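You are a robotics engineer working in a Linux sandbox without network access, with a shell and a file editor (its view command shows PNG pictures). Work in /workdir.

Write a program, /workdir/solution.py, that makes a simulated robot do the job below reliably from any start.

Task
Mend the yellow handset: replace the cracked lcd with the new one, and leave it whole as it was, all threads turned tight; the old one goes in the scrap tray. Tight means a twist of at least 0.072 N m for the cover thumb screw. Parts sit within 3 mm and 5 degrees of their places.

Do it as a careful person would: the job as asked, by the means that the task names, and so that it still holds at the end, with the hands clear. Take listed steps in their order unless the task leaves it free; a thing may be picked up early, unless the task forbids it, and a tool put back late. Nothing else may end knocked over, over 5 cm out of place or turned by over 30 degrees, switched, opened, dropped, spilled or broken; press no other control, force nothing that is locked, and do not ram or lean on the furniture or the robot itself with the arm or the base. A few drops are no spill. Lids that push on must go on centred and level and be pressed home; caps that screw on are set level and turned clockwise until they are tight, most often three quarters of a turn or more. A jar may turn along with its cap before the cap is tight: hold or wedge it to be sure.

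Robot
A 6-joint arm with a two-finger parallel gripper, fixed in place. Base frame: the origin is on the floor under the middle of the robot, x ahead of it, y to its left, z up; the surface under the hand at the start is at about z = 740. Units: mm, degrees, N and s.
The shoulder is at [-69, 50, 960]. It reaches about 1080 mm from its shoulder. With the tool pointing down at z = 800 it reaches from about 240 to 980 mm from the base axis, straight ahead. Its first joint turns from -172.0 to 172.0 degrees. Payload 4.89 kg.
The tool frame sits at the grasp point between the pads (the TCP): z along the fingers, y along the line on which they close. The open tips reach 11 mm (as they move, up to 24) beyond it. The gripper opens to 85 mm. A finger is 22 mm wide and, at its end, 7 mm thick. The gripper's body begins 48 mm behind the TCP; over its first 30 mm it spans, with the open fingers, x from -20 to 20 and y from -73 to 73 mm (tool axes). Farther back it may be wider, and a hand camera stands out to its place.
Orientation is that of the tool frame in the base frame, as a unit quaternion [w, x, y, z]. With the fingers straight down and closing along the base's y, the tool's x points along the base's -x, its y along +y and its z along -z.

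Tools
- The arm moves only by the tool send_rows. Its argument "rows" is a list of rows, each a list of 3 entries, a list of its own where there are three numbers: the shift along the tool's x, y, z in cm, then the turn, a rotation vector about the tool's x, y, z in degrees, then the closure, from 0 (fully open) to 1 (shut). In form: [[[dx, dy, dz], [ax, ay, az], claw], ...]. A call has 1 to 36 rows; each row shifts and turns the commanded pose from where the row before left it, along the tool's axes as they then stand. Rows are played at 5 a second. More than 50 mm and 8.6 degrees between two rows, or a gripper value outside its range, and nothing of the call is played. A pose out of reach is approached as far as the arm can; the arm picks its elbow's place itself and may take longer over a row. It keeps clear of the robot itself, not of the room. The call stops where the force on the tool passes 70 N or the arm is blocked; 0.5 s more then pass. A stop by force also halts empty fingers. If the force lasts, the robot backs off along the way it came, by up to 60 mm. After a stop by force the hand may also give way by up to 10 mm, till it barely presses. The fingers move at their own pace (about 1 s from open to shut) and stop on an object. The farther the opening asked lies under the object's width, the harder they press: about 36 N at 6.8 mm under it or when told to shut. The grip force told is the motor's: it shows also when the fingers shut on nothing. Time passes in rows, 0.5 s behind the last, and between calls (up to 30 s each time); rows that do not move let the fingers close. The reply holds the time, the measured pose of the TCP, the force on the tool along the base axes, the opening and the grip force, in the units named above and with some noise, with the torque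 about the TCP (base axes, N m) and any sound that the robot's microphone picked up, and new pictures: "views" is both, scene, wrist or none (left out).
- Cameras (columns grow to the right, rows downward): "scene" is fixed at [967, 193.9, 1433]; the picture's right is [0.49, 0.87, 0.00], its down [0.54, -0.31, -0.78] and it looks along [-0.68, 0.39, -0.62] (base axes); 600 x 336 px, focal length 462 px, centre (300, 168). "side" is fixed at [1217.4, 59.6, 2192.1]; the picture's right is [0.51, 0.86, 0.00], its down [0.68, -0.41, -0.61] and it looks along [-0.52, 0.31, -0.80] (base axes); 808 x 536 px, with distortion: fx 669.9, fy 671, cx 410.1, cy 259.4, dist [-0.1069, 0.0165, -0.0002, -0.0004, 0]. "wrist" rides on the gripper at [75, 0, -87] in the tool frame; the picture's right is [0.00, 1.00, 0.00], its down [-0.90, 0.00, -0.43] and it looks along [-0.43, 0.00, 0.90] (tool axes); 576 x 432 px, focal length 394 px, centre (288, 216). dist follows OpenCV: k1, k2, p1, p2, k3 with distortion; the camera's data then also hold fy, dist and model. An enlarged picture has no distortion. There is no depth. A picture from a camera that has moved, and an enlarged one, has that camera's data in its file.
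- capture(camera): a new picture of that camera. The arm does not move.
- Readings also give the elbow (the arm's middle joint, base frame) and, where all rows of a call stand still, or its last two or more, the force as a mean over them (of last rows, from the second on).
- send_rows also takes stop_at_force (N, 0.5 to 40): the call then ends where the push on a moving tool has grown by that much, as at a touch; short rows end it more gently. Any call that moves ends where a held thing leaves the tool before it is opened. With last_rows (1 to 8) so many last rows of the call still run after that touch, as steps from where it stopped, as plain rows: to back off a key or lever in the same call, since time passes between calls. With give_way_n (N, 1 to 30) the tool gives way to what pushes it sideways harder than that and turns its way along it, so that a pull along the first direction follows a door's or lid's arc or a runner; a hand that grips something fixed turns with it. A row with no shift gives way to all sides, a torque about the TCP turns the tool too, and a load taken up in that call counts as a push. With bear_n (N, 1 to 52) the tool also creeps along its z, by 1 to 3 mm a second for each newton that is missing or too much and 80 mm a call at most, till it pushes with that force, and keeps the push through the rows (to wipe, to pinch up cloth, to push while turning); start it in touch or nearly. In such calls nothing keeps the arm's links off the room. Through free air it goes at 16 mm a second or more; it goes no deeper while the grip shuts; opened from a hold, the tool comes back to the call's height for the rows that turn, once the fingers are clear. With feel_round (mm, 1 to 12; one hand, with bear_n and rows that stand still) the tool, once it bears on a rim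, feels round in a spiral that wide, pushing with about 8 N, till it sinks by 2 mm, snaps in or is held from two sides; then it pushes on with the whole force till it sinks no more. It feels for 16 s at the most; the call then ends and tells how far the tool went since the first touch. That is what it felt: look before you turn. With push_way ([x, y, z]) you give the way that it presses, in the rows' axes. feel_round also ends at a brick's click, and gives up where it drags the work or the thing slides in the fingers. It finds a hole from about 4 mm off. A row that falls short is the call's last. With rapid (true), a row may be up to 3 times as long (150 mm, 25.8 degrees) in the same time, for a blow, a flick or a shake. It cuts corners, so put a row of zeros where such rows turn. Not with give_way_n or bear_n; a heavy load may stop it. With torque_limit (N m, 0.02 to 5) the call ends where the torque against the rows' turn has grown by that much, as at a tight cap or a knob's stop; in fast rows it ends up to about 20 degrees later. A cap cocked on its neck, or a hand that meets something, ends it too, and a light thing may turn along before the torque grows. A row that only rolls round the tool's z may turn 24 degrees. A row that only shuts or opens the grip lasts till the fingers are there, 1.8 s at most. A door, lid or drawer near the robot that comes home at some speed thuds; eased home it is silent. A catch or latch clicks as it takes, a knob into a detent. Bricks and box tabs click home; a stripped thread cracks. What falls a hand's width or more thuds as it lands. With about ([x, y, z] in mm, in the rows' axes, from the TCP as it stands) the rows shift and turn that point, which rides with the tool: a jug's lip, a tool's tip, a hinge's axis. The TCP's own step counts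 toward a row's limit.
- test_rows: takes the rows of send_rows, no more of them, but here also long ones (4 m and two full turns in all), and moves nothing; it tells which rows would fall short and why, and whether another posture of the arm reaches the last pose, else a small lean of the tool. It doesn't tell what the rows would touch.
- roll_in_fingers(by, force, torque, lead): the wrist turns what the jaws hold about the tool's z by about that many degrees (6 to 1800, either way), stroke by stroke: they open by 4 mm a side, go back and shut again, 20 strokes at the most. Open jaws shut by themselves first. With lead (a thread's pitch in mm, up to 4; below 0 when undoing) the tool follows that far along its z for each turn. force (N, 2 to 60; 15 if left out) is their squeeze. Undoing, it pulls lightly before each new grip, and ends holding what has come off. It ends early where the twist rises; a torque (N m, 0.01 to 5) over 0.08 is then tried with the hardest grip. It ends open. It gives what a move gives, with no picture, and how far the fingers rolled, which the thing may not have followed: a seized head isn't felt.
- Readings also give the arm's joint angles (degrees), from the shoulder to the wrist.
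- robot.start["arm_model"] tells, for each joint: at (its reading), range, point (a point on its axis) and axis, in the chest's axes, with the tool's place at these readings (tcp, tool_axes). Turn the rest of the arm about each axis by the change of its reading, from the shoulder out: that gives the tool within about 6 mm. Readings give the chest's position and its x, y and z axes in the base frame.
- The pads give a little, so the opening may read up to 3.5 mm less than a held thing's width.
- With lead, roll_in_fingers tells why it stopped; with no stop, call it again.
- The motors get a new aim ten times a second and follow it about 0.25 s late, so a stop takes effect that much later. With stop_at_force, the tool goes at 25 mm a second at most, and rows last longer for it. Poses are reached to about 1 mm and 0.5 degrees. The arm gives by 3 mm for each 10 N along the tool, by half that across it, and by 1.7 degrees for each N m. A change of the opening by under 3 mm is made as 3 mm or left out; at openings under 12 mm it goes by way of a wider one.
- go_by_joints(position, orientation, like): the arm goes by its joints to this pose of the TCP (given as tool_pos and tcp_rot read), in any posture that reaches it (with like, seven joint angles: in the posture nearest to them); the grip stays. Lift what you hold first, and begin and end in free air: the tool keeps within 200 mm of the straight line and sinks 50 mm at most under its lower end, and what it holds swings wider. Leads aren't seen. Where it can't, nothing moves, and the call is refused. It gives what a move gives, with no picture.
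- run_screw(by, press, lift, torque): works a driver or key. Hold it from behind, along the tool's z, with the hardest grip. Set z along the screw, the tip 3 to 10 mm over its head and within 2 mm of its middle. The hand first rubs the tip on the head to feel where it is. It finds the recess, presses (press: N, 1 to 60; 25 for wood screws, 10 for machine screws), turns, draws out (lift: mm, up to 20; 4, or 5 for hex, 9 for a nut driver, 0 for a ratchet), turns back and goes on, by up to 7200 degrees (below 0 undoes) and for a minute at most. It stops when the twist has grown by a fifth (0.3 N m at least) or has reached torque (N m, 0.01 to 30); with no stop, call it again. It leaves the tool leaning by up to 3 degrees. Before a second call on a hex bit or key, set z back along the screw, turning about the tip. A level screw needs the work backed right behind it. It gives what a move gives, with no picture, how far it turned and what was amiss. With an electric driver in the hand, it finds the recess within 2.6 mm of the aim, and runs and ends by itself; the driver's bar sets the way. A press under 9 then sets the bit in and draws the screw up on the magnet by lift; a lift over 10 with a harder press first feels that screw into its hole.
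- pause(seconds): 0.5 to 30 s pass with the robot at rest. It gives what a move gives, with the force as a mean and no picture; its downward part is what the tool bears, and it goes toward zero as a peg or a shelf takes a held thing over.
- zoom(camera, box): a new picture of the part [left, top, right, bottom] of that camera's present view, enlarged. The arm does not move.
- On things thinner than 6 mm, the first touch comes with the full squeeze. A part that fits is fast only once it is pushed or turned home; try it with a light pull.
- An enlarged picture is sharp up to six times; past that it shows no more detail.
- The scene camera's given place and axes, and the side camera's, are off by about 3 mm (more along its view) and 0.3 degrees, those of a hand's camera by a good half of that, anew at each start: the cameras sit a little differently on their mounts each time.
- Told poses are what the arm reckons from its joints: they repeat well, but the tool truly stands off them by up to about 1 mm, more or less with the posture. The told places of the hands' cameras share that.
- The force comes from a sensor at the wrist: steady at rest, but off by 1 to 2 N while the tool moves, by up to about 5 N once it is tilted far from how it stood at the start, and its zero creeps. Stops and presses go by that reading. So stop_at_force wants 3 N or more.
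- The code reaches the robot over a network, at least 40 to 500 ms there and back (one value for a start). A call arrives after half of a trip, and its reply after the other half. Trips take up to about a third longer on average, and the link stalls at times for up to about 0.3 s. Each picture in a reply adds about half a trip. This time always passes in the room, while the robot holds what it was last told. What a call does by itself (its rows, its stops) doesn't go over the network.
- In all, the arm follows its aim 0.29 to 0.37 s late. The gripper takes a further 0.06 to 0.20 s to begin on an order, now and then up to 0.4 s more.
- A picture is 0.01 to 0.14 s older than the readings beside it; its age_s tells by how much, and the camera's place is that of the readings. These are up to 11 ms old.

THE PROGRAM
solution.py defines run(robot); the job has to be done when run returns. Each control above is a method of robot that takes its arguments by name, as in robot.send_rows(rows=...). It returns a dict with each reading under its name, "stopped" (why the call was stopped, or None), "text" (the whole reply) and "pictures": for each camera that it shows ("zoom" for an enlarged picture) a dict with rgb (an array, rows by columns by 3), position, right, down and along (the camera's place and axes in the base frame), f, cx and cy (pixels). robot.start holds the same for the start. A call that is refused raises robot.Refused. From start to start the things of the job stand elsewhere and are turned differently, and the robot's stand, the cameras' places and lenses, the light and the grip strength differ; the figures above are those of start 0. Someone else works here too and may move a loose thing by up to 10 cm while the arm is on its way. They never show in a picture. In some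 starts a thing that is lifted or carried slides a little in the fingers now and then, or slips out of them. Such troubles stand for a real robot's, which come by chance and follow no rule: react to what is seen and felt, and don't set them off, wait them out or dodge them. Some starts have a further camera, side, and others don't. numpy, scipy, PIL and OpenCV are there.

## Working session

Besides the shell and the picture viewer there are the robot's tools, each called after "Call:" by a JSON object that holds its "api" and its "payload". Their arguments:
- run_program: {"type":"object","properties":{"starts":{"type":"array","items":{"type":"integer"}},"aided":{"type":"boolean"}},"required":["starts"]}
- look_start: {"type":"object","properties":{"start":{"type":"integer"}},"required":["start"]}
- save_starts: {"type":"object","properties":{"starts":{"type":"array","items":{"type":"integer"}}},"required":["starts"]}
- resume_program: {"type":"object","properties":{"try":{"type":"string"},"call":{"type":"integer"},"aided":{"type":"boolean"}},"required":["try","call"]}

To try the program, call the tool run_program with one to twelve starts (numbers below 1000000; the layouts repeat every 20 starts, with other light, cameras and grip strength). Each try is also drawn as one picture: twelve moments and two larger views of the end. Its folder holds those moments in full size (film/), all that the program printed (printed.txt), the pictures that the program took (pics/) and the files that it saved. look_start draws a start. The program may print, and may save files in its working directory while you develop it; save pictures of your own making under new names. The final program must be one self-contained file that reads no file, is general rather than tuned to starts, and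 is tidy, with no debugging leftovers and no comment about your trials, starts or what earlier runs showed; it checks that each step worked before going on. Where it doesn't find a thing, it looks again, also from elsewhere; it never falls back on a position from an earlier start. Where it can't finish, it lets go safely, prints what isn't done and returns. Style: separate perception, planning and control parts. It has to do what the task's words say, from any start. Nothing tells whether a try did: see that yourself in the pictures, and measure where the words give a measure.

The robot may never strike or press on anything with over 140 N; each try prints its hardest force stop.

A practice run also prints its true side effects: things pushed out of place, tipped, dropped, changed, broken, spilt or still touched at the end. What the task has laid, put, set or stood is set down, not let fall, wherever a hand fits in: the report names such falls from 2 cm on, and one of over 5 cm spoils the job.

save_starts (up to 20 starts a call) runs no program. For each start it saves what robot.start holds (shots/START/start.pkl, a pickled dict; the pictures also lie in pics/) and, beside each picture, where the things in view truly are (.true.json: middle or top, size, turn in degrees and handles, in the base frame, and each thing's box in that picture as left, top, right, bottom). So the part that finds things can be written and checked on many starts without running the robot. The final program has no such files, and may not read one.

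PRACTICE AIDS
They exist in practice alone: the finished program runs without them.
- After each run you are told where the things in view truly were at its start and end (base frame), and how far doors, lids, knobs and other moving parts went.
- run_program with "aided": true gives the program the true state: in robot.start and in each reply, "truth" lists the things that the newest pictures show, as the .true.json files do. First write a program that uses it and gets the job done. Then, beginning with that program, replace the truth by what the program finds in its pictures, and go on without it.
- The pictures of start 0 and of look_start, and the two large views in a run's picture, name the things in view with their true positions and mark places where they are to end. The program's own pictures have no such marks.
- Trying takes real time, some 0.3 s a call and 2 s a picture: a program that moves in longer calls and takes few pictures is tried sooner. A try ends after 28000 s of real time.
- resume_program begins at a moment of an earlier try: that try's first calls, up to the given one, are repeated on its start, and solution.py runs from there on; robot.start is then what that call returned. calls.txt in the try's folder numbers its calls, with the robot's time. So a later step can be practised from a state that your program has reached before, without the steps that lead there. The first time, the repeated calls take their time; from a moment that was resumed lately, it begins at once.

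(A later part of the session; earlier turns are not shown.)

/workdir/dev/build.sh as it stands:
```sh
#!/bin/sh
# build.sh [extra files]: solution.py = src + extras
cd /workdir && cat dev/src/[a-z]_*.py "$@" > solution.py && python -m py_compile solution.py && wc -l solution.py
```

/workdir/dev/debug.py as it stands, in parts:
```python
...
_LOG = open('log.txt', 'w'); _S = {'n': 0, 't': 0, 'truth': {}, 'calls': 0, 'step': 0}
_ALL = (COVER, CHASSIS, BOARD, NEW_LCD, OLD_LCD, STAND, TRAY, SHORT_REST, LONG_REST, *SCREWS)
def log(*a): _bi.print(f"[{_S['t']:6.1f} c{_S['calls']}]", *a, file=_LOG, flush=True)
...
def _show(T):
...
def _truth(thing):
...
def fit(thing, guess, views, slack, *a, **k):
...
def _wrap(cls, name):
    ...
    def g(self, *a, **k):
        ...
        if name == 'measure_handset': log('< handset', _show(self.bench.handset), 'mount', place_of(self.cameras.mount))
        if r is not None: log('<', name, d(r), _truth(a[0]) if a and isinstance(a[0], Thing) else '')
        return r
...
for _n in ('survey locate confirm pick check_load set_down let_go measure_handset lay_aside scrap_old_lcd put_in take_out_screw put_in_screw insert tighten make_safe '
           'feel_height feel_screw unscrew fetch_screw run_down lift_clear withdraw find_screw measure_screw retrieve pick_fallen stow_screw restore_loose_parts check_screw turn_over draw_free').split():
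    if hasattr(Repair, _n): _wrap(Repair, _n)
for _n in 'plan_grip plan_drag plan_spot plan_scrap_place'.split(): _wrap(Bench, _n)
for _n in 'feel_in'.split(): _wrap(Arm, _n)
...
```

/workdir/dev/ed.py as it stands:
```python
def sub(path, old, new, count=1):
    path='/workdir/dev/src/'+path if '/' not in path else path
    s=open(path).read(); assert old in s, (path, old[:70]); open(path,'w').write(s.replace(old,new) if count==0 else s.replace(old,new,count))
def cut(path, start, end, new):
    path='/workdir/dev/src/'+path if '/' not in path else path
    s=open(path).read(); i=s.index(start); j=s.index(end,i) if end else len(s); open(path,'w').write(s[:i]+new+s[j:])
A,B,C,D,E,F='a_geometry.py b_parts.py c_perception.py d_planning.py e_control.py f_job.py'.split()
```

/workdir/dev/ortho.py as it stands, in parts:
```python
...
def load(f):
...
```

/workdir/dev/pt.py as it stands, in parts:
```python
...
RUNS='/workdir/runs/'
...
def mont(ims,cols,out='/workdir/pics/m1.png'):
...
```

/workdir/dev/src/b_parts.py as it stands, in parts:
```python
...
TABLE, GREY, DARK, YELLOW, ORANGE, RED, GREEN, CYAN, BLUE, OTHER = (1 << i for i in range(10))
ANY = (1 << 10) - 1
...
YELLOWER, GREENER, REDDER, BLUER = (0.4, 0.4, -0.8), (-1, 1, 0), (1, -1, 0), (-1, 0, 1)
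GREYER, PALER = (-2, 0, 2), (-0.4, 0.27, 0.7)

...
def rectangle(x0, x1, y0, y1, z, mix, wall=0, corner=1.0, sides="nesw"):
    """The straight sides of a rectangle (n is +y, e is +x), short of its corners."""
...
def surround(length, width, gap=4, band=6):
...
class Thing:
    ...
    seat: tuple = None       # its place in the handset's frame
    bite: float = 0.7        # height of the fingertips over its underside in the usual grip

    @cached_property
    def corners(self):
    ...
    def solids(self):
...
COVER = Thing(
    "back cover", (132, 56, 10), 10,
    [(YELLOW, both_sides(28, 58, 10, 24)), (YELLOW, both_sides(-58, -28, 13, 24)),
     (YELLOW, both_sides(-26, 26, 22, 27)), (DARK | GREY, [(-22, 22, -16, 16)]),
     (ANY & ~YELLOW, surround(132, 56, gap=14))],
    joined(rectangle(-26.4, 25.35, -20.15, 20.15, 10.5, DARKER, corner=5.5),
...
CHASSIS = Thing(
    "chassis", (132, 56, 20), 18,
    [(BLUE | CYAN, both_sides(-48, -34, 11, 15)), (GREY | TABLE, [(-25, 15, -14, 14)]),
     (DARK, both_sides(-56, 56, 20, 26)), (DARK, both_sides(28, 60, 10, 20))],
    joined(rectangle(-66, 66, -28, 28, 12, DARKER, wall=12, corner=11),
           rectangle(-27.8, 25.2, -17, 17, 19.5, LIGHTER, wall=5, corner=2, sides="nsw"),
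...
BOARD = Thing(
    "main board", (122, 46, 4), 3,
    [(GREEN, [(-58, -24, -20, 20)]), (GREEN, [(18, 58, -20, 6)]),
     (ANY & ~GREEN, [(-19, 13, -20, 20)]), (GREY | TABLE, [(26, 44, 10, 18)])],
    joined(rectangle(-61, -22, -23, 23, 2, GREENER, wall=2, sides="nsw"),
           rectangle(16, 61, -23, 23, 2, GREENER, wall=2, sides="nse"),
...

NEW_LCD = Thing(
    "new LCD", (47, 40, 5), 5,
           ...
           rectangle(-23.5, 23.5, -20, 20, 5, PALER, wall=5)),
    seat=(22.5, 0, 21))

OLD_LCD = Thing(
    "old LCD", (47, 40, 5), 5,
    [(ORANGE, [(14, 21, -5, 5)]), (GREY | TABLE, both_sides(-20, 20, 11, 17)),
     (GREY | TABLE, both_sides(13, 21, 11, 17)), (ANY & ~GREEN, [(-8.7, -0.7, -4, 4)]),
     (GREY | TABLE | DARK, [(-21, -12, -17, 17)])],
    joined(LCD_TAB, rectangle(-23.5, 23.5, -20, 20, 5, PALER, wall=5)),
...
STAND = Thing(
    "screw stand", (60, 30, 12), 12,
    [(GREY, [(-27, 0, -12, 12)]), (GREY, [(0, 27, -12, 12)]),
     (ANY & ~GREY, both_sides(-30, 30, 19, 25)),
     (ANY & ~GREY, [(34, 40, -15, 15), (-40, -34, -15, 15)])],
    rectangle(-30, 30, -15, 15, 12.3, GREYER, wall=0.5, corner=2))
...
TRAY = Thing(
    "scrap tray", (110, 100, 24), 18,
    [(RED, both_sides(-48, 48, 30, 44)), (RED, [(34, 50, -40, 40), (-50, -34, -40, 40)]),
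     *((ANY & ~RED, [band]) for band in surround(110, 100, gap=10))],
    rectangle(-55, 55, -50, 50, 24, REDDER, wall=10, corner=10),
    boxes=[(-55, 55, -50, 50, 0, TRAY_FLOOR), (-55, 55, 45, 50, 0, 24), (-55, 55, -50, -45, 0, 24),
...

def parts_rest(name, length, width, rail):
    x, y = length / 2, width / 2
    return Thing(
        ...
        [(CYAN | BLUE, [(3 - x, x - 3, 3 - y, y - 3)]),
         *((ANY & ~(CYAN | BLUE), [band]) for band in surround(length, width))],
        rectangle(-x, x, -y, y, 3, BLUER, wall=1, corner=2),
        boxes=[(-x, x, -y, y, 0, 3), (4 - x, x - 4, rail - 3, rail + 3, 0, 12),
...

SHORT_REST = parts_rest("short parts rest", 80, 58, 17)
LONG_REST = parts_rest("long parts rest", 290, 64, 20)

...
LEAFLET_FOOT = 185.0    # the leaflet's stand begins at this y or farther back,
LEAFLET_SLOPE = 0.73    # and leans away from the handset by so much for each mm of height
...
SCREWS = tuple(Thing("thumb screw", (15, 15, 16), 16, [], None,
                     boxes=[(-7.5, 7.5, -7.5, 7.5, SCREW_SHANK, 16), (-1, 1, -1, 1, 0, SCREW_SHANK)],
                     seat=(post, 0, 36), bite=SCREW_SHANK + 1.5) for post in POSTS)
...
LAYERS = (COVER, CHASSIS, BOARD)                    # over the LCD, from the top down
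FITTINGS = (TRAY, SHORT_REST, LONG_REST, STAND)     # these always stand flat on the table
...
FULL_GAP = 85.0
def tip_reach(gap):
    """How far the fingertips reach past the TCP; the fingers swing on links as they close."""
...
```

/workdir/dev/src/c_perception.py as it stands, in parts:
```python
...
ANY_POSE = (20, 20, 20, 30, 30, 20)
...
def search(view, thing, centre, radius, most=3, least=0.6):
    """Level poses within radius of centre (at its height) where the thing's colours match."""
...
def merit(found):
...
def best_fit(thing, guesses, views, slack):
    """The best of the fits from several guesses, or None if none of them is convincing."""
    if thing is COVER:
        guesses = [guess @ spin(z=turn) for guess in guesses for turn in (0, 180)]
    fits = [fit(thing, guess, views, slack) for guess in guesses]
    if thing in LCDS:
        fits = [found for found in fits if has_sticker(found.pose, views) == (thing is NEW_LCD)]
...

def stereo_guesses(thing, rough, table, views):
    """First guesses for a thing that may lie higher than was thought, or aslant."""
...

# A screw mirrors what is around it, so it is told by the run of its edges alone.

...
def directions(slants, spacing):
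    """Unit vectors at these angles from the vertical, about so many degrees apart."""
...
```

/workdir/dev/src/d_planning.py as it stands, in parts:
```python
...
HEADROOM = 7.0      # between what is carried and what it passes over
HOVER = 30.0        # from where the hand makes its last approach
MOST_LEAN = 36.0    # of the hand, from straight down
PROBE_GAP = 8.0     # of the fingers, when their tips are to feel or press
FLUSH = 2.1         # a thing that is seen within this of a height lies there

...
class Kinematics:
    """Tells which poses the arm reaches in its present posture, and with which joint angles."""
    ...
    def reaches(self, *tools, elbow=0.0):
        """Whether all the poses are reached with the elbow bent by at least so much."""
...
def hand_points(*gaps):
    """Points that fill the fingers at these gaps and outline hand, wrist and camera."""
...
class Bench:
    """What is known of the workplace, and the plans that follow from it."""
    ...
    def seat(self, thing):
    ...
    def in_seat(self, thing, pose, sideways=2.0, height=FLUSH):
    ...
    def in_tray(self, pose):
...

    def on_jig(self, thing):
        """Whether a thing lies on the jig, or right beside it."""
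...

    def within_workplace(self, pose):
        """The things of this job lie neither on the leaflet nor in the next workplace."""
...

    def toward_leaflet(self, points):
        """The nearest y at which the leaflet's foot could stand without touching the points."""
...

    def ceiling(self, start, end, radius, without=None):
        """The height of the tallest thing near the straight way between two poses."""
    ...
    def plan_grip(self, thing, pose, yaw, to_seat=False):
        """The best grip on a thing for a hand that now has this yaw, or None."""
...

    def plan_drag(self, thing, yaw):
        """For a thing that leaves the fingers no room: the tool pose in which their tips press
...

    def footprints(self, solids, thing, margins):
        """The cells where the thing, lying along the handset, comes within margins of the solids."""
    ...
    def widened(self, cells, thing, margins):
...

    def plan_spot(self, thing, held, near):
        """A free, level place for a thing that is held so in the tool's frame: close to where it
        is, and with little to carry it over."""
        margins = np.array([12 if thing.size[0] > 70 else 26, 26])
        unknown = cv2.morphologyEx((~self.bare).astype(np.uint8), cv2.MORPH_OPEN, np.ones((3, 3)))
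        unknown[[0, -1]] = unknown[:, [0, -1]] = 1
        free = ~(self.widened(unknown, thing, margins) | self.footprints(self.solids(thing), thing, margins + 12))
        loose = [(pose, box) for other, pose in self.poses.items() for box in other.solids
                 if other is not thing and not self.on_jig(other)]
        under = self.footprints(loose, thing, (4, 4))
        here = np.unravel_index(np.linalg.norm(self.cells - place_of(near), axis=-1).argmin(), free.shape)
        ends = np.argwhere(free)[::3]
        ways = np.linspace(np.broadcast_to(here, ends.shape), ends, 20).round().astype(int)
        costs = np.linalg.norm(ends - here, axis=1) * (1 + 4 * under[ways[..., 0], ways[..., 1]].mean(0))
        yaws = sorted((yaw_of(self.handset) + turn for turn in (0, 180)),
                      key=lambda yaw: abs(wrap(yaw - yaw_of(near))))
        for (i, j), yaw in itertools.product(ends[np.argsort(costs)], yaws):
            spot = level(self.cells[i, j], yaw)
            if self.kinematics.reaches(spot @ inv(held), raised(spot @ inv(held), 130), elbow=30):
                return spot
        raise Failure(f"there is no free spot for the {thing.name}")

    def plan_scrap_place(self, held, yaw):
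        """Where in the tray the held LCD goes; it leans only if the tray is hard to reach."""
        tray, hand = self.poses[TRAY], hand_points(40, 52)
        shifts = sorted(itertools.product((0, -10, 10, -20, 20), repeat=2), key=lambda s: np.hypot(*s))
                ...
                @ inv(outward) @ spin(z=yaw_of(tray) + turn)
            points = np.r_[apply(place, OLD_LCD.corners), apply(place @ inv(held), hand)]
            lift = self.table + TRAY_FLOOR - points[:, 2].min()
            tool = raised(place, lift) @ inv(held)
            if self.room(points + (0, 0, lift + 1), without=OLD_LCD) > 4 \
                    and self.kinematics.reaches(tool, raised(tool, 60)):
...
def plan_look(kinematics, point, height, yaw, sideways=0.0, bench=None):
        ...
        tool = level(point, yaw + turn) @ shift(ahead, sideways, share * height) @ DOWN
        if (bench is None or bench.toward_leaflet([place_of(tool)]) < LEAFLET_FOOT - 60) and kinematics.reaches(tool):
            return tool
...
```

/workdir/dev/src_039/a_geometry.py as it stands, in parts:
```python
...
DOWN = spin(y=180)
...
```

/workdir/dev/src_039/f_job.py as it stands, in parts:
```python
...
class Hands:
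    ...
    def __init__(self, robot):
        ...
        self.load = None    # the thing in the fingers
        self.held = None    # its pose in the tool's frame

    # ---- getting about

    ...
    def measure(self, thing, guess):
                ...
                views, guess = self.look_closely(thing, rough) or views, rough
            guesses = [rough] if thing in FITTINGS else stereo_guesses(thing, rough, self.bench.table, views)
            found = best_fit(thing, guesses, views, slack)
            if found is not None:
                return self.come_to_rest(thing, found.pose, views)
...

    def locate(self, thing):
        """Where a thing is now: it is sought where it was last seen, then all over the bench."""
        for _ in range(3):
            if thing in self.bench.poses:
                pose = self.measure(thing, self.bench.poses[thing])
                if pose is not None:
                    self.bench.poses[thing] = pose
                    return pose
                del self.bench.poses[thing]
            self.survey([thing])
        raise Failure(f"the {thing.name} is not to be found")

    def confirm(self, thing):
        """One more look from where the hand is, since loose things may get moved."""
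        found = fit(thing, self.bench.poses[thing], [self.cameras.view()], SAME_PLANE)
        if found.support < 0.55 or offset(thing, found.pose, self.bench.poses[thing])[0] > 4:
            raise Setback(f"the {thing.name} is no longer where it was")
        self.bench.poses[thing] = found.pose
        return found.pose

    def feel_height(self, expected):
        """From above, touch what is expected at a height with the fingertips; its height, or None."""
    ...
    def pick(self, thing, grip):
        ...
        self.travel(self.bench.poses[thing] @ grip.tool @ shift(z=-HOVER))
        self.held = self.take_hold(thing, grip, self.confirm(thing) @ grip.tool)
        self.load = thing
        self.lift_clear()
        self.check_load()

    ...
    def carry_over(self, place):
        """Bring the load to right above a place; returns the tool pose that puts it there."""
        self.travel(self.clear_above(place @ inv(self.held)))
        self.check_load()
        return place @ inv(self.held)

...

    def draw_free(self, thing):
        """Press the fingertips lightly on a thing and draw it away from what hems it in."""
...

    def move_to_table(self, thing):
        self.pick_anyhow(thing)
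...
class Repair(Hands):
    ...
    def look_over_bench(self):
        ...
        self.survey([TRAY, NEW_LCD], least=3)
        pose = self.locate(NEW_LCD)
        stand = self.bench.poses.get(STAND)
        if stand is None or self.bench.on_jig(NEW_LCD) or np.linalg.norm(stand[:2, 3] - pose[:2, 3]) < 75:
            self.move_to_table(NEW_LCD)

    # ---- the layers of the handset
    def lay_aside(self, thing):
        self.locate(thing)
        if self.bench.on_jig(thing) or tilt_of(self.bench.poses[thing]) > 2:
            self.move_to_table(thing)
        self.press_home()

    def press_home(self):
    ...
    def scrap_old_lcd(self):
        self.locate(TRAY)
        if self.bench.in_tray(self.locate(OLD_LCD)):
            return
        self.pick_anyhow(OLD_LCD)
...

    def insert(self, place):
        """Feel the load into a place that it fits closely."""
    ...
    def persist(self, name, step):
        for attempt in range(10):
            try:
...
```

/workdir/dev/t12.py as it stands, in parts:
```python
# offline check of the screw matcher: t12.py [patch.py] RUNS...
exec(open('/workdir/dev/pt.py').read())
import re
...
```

View /workdir/pics/m1.png

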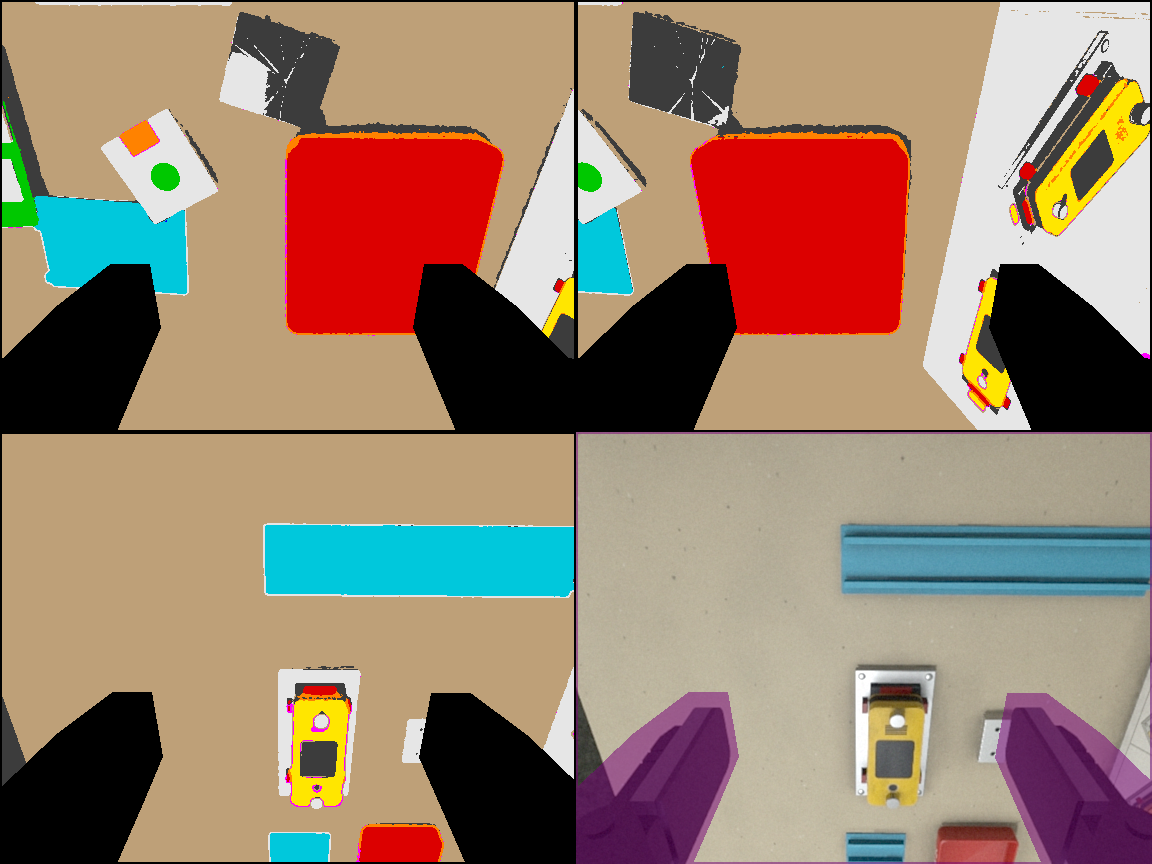

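```bash
cd /workdir && cat > /tmp/e3.py <<'E'
exec(open('/workdir/dev/ed.py').read())
# ---- parts
sub(B,"GREYER, PALER = (-2, 0, 2), (-0.4, 0.27, 0.7)","GREYER, PALER, GLASSIER = (-2, 0, 2), (-0.4, 0.27, 0.7), (-1.5, -0.3, 1.2)")
sub(B,"""    bite: float = 0.7        # height of the fingertips over its underside in the usual grip
""","""    bite: float = 0.7        # height of the fingertips over its underside in the usual grip
    reverse: "Thing" = None  # what it is like when it lies upside down
""")
sub(B,"""NEW_LCD = Thing(""",'''LCD_GLASS = Thing(
    "upturned LCD", (47, 40, 5), 5,
    [(DARK | GREY, [(-22, 22, -18, 18)]), (DARK, [(-22, 22, -18, 18)]),
     (ANY & ~(DARK | YELLOW), surround(47, 40))],
    rectangle(-23.5, 23.5, -20, 20, 5, GLASSIER, wall=5))

NEW_LCD = Thing(''')
sub(B,"""    seat=(22.5, 0, 21))""","""    seat=(22.5, 0, 21), reverse=replace(LCD_GLASS))""",0)
sub(B,'def parts_rest(name, length, width, rail):\n','def parts_rest(name, length, width, rail, ends_seen):\n')
sub(B,"for band in surround(length, width))],\n        rectangle(-x","for band in surround(length, width)[:2 + ends_seen])],\n        rectangle(-x")
sub(B,'80, 58, 17)','80, 58, rail=17, ends_seen=2)')
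sub(B,'290, 64, 20)','290, 64, rail=20, ends_seen=1)')
# ---- perception
sub(C,"""    if thing is COVER:
        guesses = [guess @ spin(z=turn) for guess in guesses for turn in (0, 180)]
    fits = [fit(thing, guess, views, slack) for guess in guesses]
""","""    turns = (0, 180) if thing is COVER else (0, 90) if thing.name == LCD_GLASS.name else (0,)
    fits = [fit(thing, guess @ spin(z=turn), views, slack) for guess in guesses for turn in turns]
""")
cut(C,"def stereo_guesses","# A screw mirrors",'''def fit_anyhow(thing, rough, table, views):
    """Fit a thing that may lie higher than was thought, or aslant."""
    guesses = [guess for height, view in itertools.product((0, 7, 14, 22, 32, 42), views)
               for guess in search(view, thing, (*rough[:2, 3], table + height), 30, most=1, least=0.3)]
    found = best_fit(thing, guesses, views, ANY_POSE)
    if found is not None and merit(found) > 0.8:
        return found
    face = shift(z=thing.face)
    tips = [face @ spin(*tip) @ inv(face) for tip in ((0, 0), (25, 0), (-25, 0), (50, 0), (-50, 0), (0, 25), (0, -25))]
    return best_fit(thing, [guess @ tip for guess in guesses for tip in tips], views, ANY_POSE)


''')
# ---- planning
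sub(D,"""FLUSH = 2.1 ""","""GATE = (165, -105)  # in the handset's frame: this far along and then aside, a layer is clear of the jig
FLUSH = 2.1 """)
cut(D,"    def on_jig(self, thing):","    def within_workplace",'''    def on_jig(self, thing, pose):
        """Whether a thing in that pose is on the jig, or right beside it."""
        x, y, _ = np.abs(apply(inv(self.handset) @ pose, thing.outline)).T
        return np.maximum(x - 88, y - 42).min() < 15

''')
cut(D,"    def toward_leaflet","    def ceiling",'''    def is_bare(self, points):
        cells = (apply(inv(self.handset), points)[:, :2] - (self.XS[0], self.YS[0])) / self.CELL
        i, j = cells.round().astype(int).clip(0, np.array(self.bare.shape) - 1).T
        return self.bare[i, j]

    def toward_leaflet(self, points):
        """For each point, the nearest y at which the leaflet's foot could stand without touching it."""
        _, y, z = apply(inv(self.handset), points).T
        return y - LEAFLET_SLOPE * z

    def rooms(self, points, without=None):
        """How much room each of the points has to the sides; negative if it is inside something."""
        before = np.concatenate([apply(pose, thing.hull) for thing, pose in self.poses.items()
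                                 if thing is not LONG_REST])
        rooms = max(LEAFLET_FOOT, self.toward_leaflet(before).max()) - self.toward_leaflet(points)
        rooms[points[:, 2] < self.table - 0.2] = -1.0
        for frame, box in self.solids(without):
            local = apply(inv(frame), points)
            outside = np.maximum(box[0:4:2] - local[:, :2], local[:, :2] - box[1:4:2]).max(1)
            rooms = np.minimum(rooms, np.where(local[:, 2] < box[5] + 0.5, outside, np.inf))
        return rooms

    def room(self, points, without=None):
        return self.rooms(points, without).min()

''')
sub(D,"bench.toward_leaflet([place_of(tool)]) <","bench.toward_leaflet(place_of(tool)) <")
cut(D,"    def plan_drag","    def footprints",'''    def ways_into_open(self, thing):
        """Level ways by which a thing may be slid without running into anything, the best first.
        One that leans goes along what it leans on."""
        pose = self.poses[thing]
        body = apply(raised(pose, 1.0), thing.outline)
        shadow = body * (1, 1, 0) + (0, 0, self.table + 1)
        if tilt_of(pose) < LEANS:
            units = directions([90], 15) @ self.handset[:3, :3].T
        else:
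            units = np.outer((1, -1), np.cross(pose[:3, 2], (0, 0, 1)) / np.sin(np.radians(tilt_of(pose))))
        least, ways = min(0.0, self.room(body, without=thing)) - 3, []
        for unit in units[units @ pose[:3, 2] < 0.15]:
            for length in range(15, 200, 15):
                way = length * unit
                if self.room(body + way, without=thing) < least:
                    break
                rooms = self.rooms(shadow + way, without=thing).clip(-5, 20) - 10 * ~self.is_bare(shadow + way)
                ways.append((0.04 * length - rooms.mean() - 0.5 * rooms.min(), way))
        return [way for _, way in sorted(ways, key=lambda entry: entry[0])]

    def plan_shove(self, thing, yaw):
        """For a thing that the fingers cannot get hold of: a tool pose, and a way along which their
        tips slide it into the open from there. They go on top of it or, if it leans, behind it."""
        pose, hand = self.poses[thing], hand_points(PROBE_GAP)
        middle = apply(pose, (0, 0, thing.solids[0][5] / 2))
        for way in self.ways_into_open(thing):
            heading = np.degrees(np.arctan2(way[1], way[0]))
            if tilt_of(pose) < LEANS:
                places = [level(apply(pose, np.multiply((x, y, 1), thing.size)), yaw + turn)
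                          for x, y, turn in itertools.product((0, -0.3, 0.3), (0, -0.25, 0.25), (0, 90))]
            else:
                rear = apply(inv(level(middle, heading)) @ pose, thing.corners)[:, 0].min()
                low = max(self.table + 1.5 - middle[2], -10)
                places = [level(middle, heading) @ shift(rear - 17, y, low) @ spin(z=turn)
                          for y in (0, -4, 4, -8, 8, -12, 12)
                          for turn in sorted((0, 180), key=lambda turn: abs(wrap(heading + turn - yaw)))]
            for tips in places:
                last = at_height(shift(*way) @ tips, min(tips[2, 3], self.table + thing.size[2]))
                tools = [point @ shift(z=tip_reach(PROBE_GAP)) @ DOWN for point in (tips, shift(*way / 2) @ tips, last)]
                if all(self.room(apply(tool, hand), without=thing) > 1.5 for tool in tools) \\
                        and self.kinematics.reaches(*tools, raised(tools[0], 60)):
                    return tools[0], way
        return None

    def gate(self, thing, held):
        """The two places by which a layer leaves the jig, and comes back. It passes the jig's edge
        lengthwise, so that it cannot roll over there if it should slip."""
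        for end in (-1, 1):
            places = [self.handset @ shift(end * GATE[0], y, 20) for y in (0, GATE[1])]
            if thing in LAYERS and self.kinematics.reaches(*(raised(place, height) @ inv(held)
                                                             for place in places for height in (0, 40))):
                return places
        return []

    def plan_route(self, thing, held, start, end):
        """The places by which a thing goes from one pose to another."""
        leaves, arrives = self.on_jig(thing, start), self.on_jig(thing, end)
        if leaves == arrives:
            return [end]
        return self.gate(thing, held)[::1 if leaves else -1] + [end]

''')
sub(D,"PROBE_GAP = 8.0 ","LEANS = 15.0        # the tilt from which the fingertips find no hold on a thing's top\nPROBE_GAP = 8.0 ")
cut(D,"    def plan_spot","    def plan_scrap_place",'''    def plan_spot(self, thing, held, near):
        """A free, level place for a thing that is held so in the tool's frame: close by, and with
        little to carry it over. A layer leaves the nearest places to the layers under it."""
        margins = np.array([12 if thing.size[0] > 70 else 26, 26])
        unknown = cv2.morphologyEx((~self.bare).astype(np.uint8), cv2.MORPH_OPEN, np.ones((3, 3)))
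        unknown[[0, -1]] = unknown[:, [0, -1]] = 1
        free = ~(self.widened(unknown, thing, margins) | self.footprints(self.solids(thing), thing, margins + 12))
        under = self.footprints(self.solids(thing), thing, (4, 4))
        near = [near, *self.gate(thing, held)][-1]
        here = np.unravel_index(np.linalg.norm(self.cells - place_of(near), axis=-1).argmin(), free.shape)
        ends = np.argwhere(free)
        ways = np.linspace(np.broadcast_to(here, ends.shape), ends, 20).round().astype(int)
        costs = np.linalg.norm(ends - here, axis=1) * (1 + 4 * under[ways[..., 0], ways[..., 1]].mean(0))
        for _ in LAYERS[LAYERS.index(thing) + 1:] if thing in LAYERS and len(ends) else ():
            apart = np.abs(ends - ends[costs.argmin()]) * self.CELL
            costs += 1000 * np.all(apart < thing.size[:2] + margins + 20, axis=1)
        yaws = sorted((yaw_of(self.handset) + turn for turn in (0, 180)),
                      key=lambda yaw: abs(wrap(yaw - yaw_of(near))))
        for (i, j), yaw in itertools.product(ends[np.argsort(costs)][::2], yaws):
            spot = level(self.cells[i, j], yaw)
            if self.kinematics.reaches(spot @ inv(held), raised(spot @ inv(held), 130), elbow=30):
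                return spot
        raise Failure(f"there is no free spot for the {thing.name}")

''')
sub(D,"def plan_scrap_place(self, held, yaw):","def plan_scrap_place(self, lcd, held, yaw):")
sub(D,"apply(place, OLD_LCD.corners), apply(place @ inv(held)","apply(place, lcd.corners), apply(place @ inv(held)")
sub(D,"without=OLD_LCD) > 4","without=lcd) > 4")
# ---- job
sub(F,"""        self.held = None    # its pose in the tool's frame
""","""        self.held = None    # its pose in the tool's frame
        self.fumbles = 0    # attempts in a row that did not get hold of a flat thing
""")
sub(F,"""            guesses = [rough] if thing in FITTINGS else stereo_guesses(thing, rough, self.bench.table, views)
            found = best_fit(thing, guesses, views, slack)
""","""            found = best_fit(thing, [rough], views, slack) if thing in FITTINGS \\
                else fit_anyhow(thing, rough, self.bench.table, views)
""")
cut(F,"    def locate(self","    def confirm",'''    def locate(self, thing):
        """Seek a thing where it was last seen, then all over the bench, and note where it is.
        Returns it as it lies: as itself or, if it is upside down, as its reverse."""
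        poses, sides = self.bench.poses, [thing, thing.reverse][:2 if thing.reverse else 1]
        last = poses.get(thing, poses.get(thing.reverse))
        for _ in range(3):
            for side in sides if last is not None else ():
                pose = self.measure(side, last)
                poses.pop(thing, None), poses.pop(thing.reverse, None)
                if pose is not None:
                    poses[side] = pose
                    return side
            self.survey([thing])
            last = poses.get(thing, None if last is None else last @ spin(z=60))
        raise Failure(f"the {thing.name} is not to be found")

    def find(self, thing):
        """Where a thing is now, whichever way up it lies."""
        return self.bench.poses[self.locate(thing)]

''')
sub(F,"""        self.held = self.take_hold(thing, grip, self.confirm(thing) @ grip.tool)
        self.load = thing
        self.lift_clear()
""","""        self.fumbles += 1
        self.held = self.take_hold(thing, grip, self.confirm(thing) @ grip.tool)
        self.load = thing
        self.lift_clear()
        self.fumbles = 0
""")
sub(F,"""        self.travel(self.clear_above(place @ inv(self.held)))
        self.check_load()
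""","""        for stop in self.bench.plan_route(self.load, self.held, self.arm.aim @ self.held, place):
            self.travel(self.clear_above(stop @ inv(self.held)))
        self.check_load()
""")
cut(F,"    def draw_free","    def move_to_table",'''    def shove(self, thing):
        """Slide a thing away from what hems it in, with the tips of the shut fingers."""
        arm, plan = self.arm, self.bench.plan_shove(thing, self.along_handset())
        if plan is None:
            return
        tool, way = plan
        on_top = tilt_of(self.bench.poses[thing]) < LEANS
        arm.claw = 1 - PROBE_GAP / FULL_GAP
        self.travel(raised(tool, HOVER))
        if arm.lower_to(tool[2, 3] - 10 * on_top, force=3.5, creep=25):
            arm.press(5, way)
        else:
            arm.feel(way, force=10)
        self.bench.poses[thing] = shift(*(arm.tool - tool)[:2, 3]) @ self.bench.poses[thing]
        arm.rise(HOVER)

    def grip_on(self, thing, to_seat=False):
        """The best grip on a thing; None where there is no room, or the fingers keep missing it."""
        pose = self.bench.poses[thing]
        if self.fumbles < 3 or self.bench.in_seat(thing, pose, 3.0, 3.5):
            return self.bench.plan_grip(thing, pose, self.along_handset(), to_seat)
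        return None

    def pick_anyhow(self, thing):
        grip = self.grip_on(thing)
        if grip is None:
            self.fumbles = 0
            self.shove(thing)
            raise Setback(f"the {thing.name} had to be slid into the open first")
        self.pick(thing, grip)

''')
sub(F,"""        pose = self.locate(NEW_LCD)
        stand = self.bench.poses.get(STAND)
        if stand is None or self.bench.on_jig(NEW_LCD) or np.linalg.norm(stand[:2, 3] - pose[:2, 3]) < 75:
            self.move_to_table(NEW_LCD)
""","""        lcd = self.locate(NEW_LCD)
        pose, stand = self.bench.poses[lcd], self.bench.poses.get(STAND)
        if stand is None or self.bench.on_jig(lcd, pose) or np.linalg.norm(stand[:2, 3] - pose[:2, 3]) < 75:
            self.move_to_table(lcd)
""")
sub(F,"""        self.locate(thing)
        if self.bench.on_jig(thing) or tilt_of(self.bench.poses[thing]) > 2:
            self.move_to_table(thing)
        self.press_home()
""","""        self.move_to_table(self.locate(thing))
        self.press_home()
""")
cut(F,"        if self.bench.in_tray(self.locate(OLD_LCD)):\n            return","    def insert",'''        lcd = self.locate(OLD_LCD)
        if self.bench.in_tray(self.bench.poses[lcd]):
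            return
        self.pick_anyhow(lcd)
        if not self.set_down(self.bench.plan_scrap_place(lcd, self.held, yaw_of(self.arm.tool @ self.held))):
            raise Setback("the old LCD met something above the tray's floor")
        if not self.bench.in_tray(self.find(OLD_LCD)):
            raise Setback("the old LCD is not in the tray")

    def put_in(self, thing):
        if self.locate(thing) is not thing:
            raise Failure(f"the {thing.name} lies upside down")
        if self.bench.in_seat(thing, self.bench.poses[thing]):
            return
        grip = self.grip_on(thing, to_seat=True)
        if grip is None:
            self.move_to_table(thing)
            raise Setback(f"the {thing.name} had to be laid flat first")
        self.pick(thing, grip)
        self.insert(self.bench.seat(thing))
        self.let_go()
        if self.locate(thing) is not thing or not self.bench.in_seat(thing, self.bench.poses[thing]):
            raise Setback(f"the {thing.name} is not down in its seat")

''')
sub(F,"self.bench.in_tray(self.find(OLD_LCD))","self.bench.in_tray(self.bench.poses[self.locate(OLD_LCD)])")
cut(F,"    def find(self, thing):","    def confirm","")
sub(F,"for attempt in range(10):","for attempt in range(14):")
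# debug hooks
sub('/workdir/dev/debug.py',"LONG_REST, *SCREWS)","LONG_REST, *SCREWS, NEW_LCD.reverse, OLD_LCD.reverse)")
sub('/workdir/dev/debug.py',"turn_over draw_free'","turn_over shove'")
sub('/workdir/dev/debug.py',"plan_grip plan_drag","plan_grip plan_shove")
sub('/workdir/dev/debug.py',"        if r is not None: log(","        if name == 'locate': log('< locate', r.name, _show(self.bench.poses[r]), _truth(a[0]))\n        elif name == 'plan_shove': log('< plan_shove', r and (_show(r[0]), r[1]))\n        elif r is not None: log(")
E
python /tmp/e3.py && sh dev/build.sh && grep -n "on_jig\|locate(" dev/src/*.py | cut -c1-150
cat > /tmp/v.py <<'E'
exec(open('/workdir/dev/pt.py').read())
import re
ims=[]
for s in range(100,112):
    run=f'039_start{s}'
    st=sorted(glob.glob(RUNS+run+'/state_c*.pkl'),key=lambda f:int(re.findall(r'c(\d+)\.pkl',f)[0]))
    d=next(d for d in (pickle.load(open(f,'rb')) for f in st) if d['S']['step']==4)
    b=d['bench']; H=b['handset']; kin=Kinematics.__new__(Kinematics); vars(kin).update(d['kin'])
    B=Bench(kin,H); B.bare=b['bare']; im=np.zeros(b['bare'].shape+(3,),'u1'); im[b['bare']]=200
    ALL=(COVER, CHASSIS, BOARD, NEW_LCD, OLD_LCD, STAND, TRAY, SHORT_REST, LONG_REST, *SCREWS)
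    B.poses={ALL[k[1]]:p for k,p in b['poses'].items()}
    im=cv2.resize(np.ascontiguousarray(im.transpose(1,0,2)[::-1]),None,fx=2,fy=2,interpolation=0)
    px=lambda c: np.c_[(c[:,0]+400)/2,(120-c[:,1])/2].astype('i4')
    t=time.time()
    for th,col in zip(LAYERS,((0,200,255),(0,0,255),(0,180,0))):
        held=inv(B.plan_grip(th,B.poses[th],yaw_of(H)).tool); spot=B.plan_spot(th,held,B.poses[th]); r=B.plan_route(th,held,B.poses[th],spot)
        cv2.polylines(im,[px(apply(inv(H),[place_of(p) for p in [B.poses[th]]+r]))],False,col,1); B.poses[th]=spot
        cv2.polylines(im,[px(apply(inv(H)@spot,th.corners[[0,2,6,4]]))],True,col,2)
    for th,p in B.poses.items():
        if th not in LAYERS: cv2.polylines(im,[px(apply(inv(H)@p,th.corners[[0,2,6,4]]))],True,(255,80,0),1)
    cv2.putText(im,f'{s} {time.time()-t:.1f}s',(5,215),0,0.6,(0,255,0),2)
    ims.append(np.pad(im,((2,2),(2,2),(0,0)),constant_values=255))
mont(ims,3)
E
python /tmp/v.py
```

```text
2036 solution.py
dev/src/d_planning.py:173:    def on_jig(self, thing, pose):
dev/src/d_planning.py:366:        leaves, arrives = self.on_jig(thing, start), self.on_jig(thing, end)
dev/src/f_job.py:138:    def locate(self, thing):
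dev/src/f_job.py:355:        lcd = self.locate(NEW_LCD)
dev/src/f_job.py:357:        if stand is None or self.bench.on_jig(lcd, pose) or np.linalg.norm(stand[:2, 3] - pose[:2, 3]) < 75:
dev/src/f_job.py:363:        self.move_to_table(self.locate(thing))
dev/src/f_job.py:378:        self.locate(TRAY)
dev/src/f_job.py:379:        lcd = self.locate(OLD_LCD)
dev/src/f_job.py:385:        if not self.bench.in_tray(self.bench.poses[self.locate(OLD_LCD)]):
dev/src/f_job.py:389:        if self.locate(thing) is not thing:
dev/src/f_job.py:400:        if self.locate(thing) is not thing or not self.bench.in_seat(thing, self.bench.poses[thing]):
dev/src/f_job.py:486:        self.locate(STAND)
dev/src/f_job.py:498:        self.locate(STAND)
dev/src/f_job.py:608:            self.locate(STAND)
```

View /workdir/pics/m1.png

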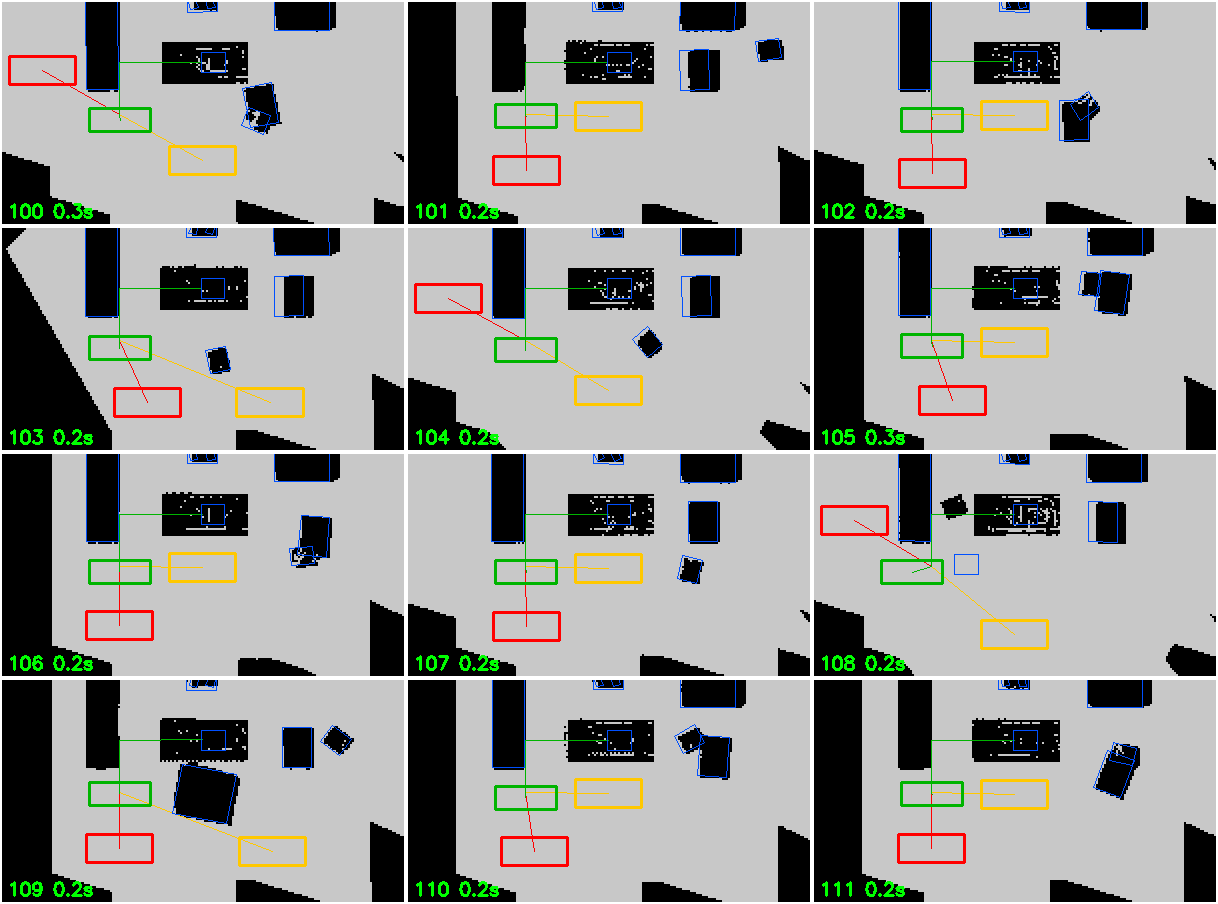

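```bash
cd /workdir && cat > dev/x_flat.py <<'E'

# injected drops of the flat parts
_rng = np.random.default_rng(); _done = {}; _co = Hands.carry_over; _N = globals().get('_N', 2)
def _co2(self, place):
    key = _S['step']; arm = self.arm
    if self.load not in SCREWS and key > 1 and _done.get(key, 0) < (_N(self.load) if callable(_N) else _N):
        _done[key] = _done.get(key, 0) + 1; way = [arm.aim]
        for stop in self.bench.plan_route(self.load, self.held, arm.aim @ self.held, place):
            target = self.clear_above(stop @ inv(self.held)); start = way[-1]
            floor = self.bench.ceiling(start, target, 50 if self.load.size[0] < 70 else 80, self.load) + HEADROOM
            for t in [raised(p, max(0.0, floor - self.lowest_point(p))) for p in (start, target)] + [target]: way += arm.way_to(t, STEADY, way[-1])
        k = int(_rng.integers(1, len(way) - 1)); claw = arm.claw; rows = []
        for i, p in enumerate(way[1:k + 3]):
            arm.claw = claw if i < k - 1 else max(0.0, 1 - (arm.holding + 5) / 85); rows.append(arm.row_to(p))
        log('=== INJECT', self.load.name, k, len(way), place_of(inv(self.bench.handset) @ way[k] @ self.held).round())
        if len(rows) > 36: arm.robot.send_rows(rows=rows[:-30]); rows = rows[-30:]
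        arm.note(arm.robot.send_rows(rows=rows)); arm.aim = arm.tool; arm.holding = None
        raise Dropped('injected')
    return _co(self, place)
Hands.carry_over = _co2
_steps2 = Repair.steps
Repair.steps = lambda self: (s for s in _steps2(self) if s[0] != 'putting in a thumb screw')
def print(*a):
    log('##', *a)
    if not a[0].startswith('While'): _bi.print(f"[{_S['t']:.0f}]", *a)
E
cat > dev/il.py <<'E'
# il.py RUN [starts]: per injection, where the part landed and what it took
import sys,re,glob,numpy as np
for d in sorted(glob.glob(f'/workdir/runs/{sys.argv[1]}_start*')):
    if len(sys.argv)>2 and d.split('start')[1] not in sys.argv[2:]: continue
    L=open(d+'/log.txt').read().split('\n'); H=None; out=[]; pend=False
    for l in L:
        m=re.search(r'< handset \[(.*?)\] y(\S+)',l)
        if m: H=np.array(m.group(1).split(),float); a=np.radians(float(m.group(2)))
        if 'INJECT' in l or 'slipped out' in l: out.append(' | '+(l.split('INJECT ')[1].split()[0][:4] if 'INJECT' in l else 'SLIP')); pend=True
        m=re.search(r'< locate (.*?) \[(.*?)\] y(\S+) t(\S+),(\S+)',l)
        if m and pend and 'tray' not in m.group(1):
            p=np.array(m.group(2).split(),float)-(H if H is not None else 0); x,y=p[0]*np.cos(a)+p[1]*np.sin(a),p[1]*np.cos(a)-p[0]*np.sin(a)
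            out.append(f"({x:.0f},{y:.0f},{p[2]:.0f} t{float(m.group(4)):.0f},{float(m.group(5)):.0f}{' UP' if 'upturned' in m.group(1) else ''})"); pend=False
        if '##' in l and 'injected' not in l and 'slipped out' not in l:
            w=l.split('## ')[1]
            out.append(next((k for s,k in (('did not get hold','h'),('met something','m'),('slid into','S'),('laid flat','f'),('not down in','d'),('does not go','g'),('caught','c'),('no longer','n'),('mended',' OK')) if s in w),f' [{l[1:7]} {w[:90]}]'))
        if 'Error' in l: out.append(l)
    print(d.split('start')[1],''.join(out))
E
sh dev/build.sh dev/debug.py dev/x_flat.py
```

```text
2186 solution.py
```

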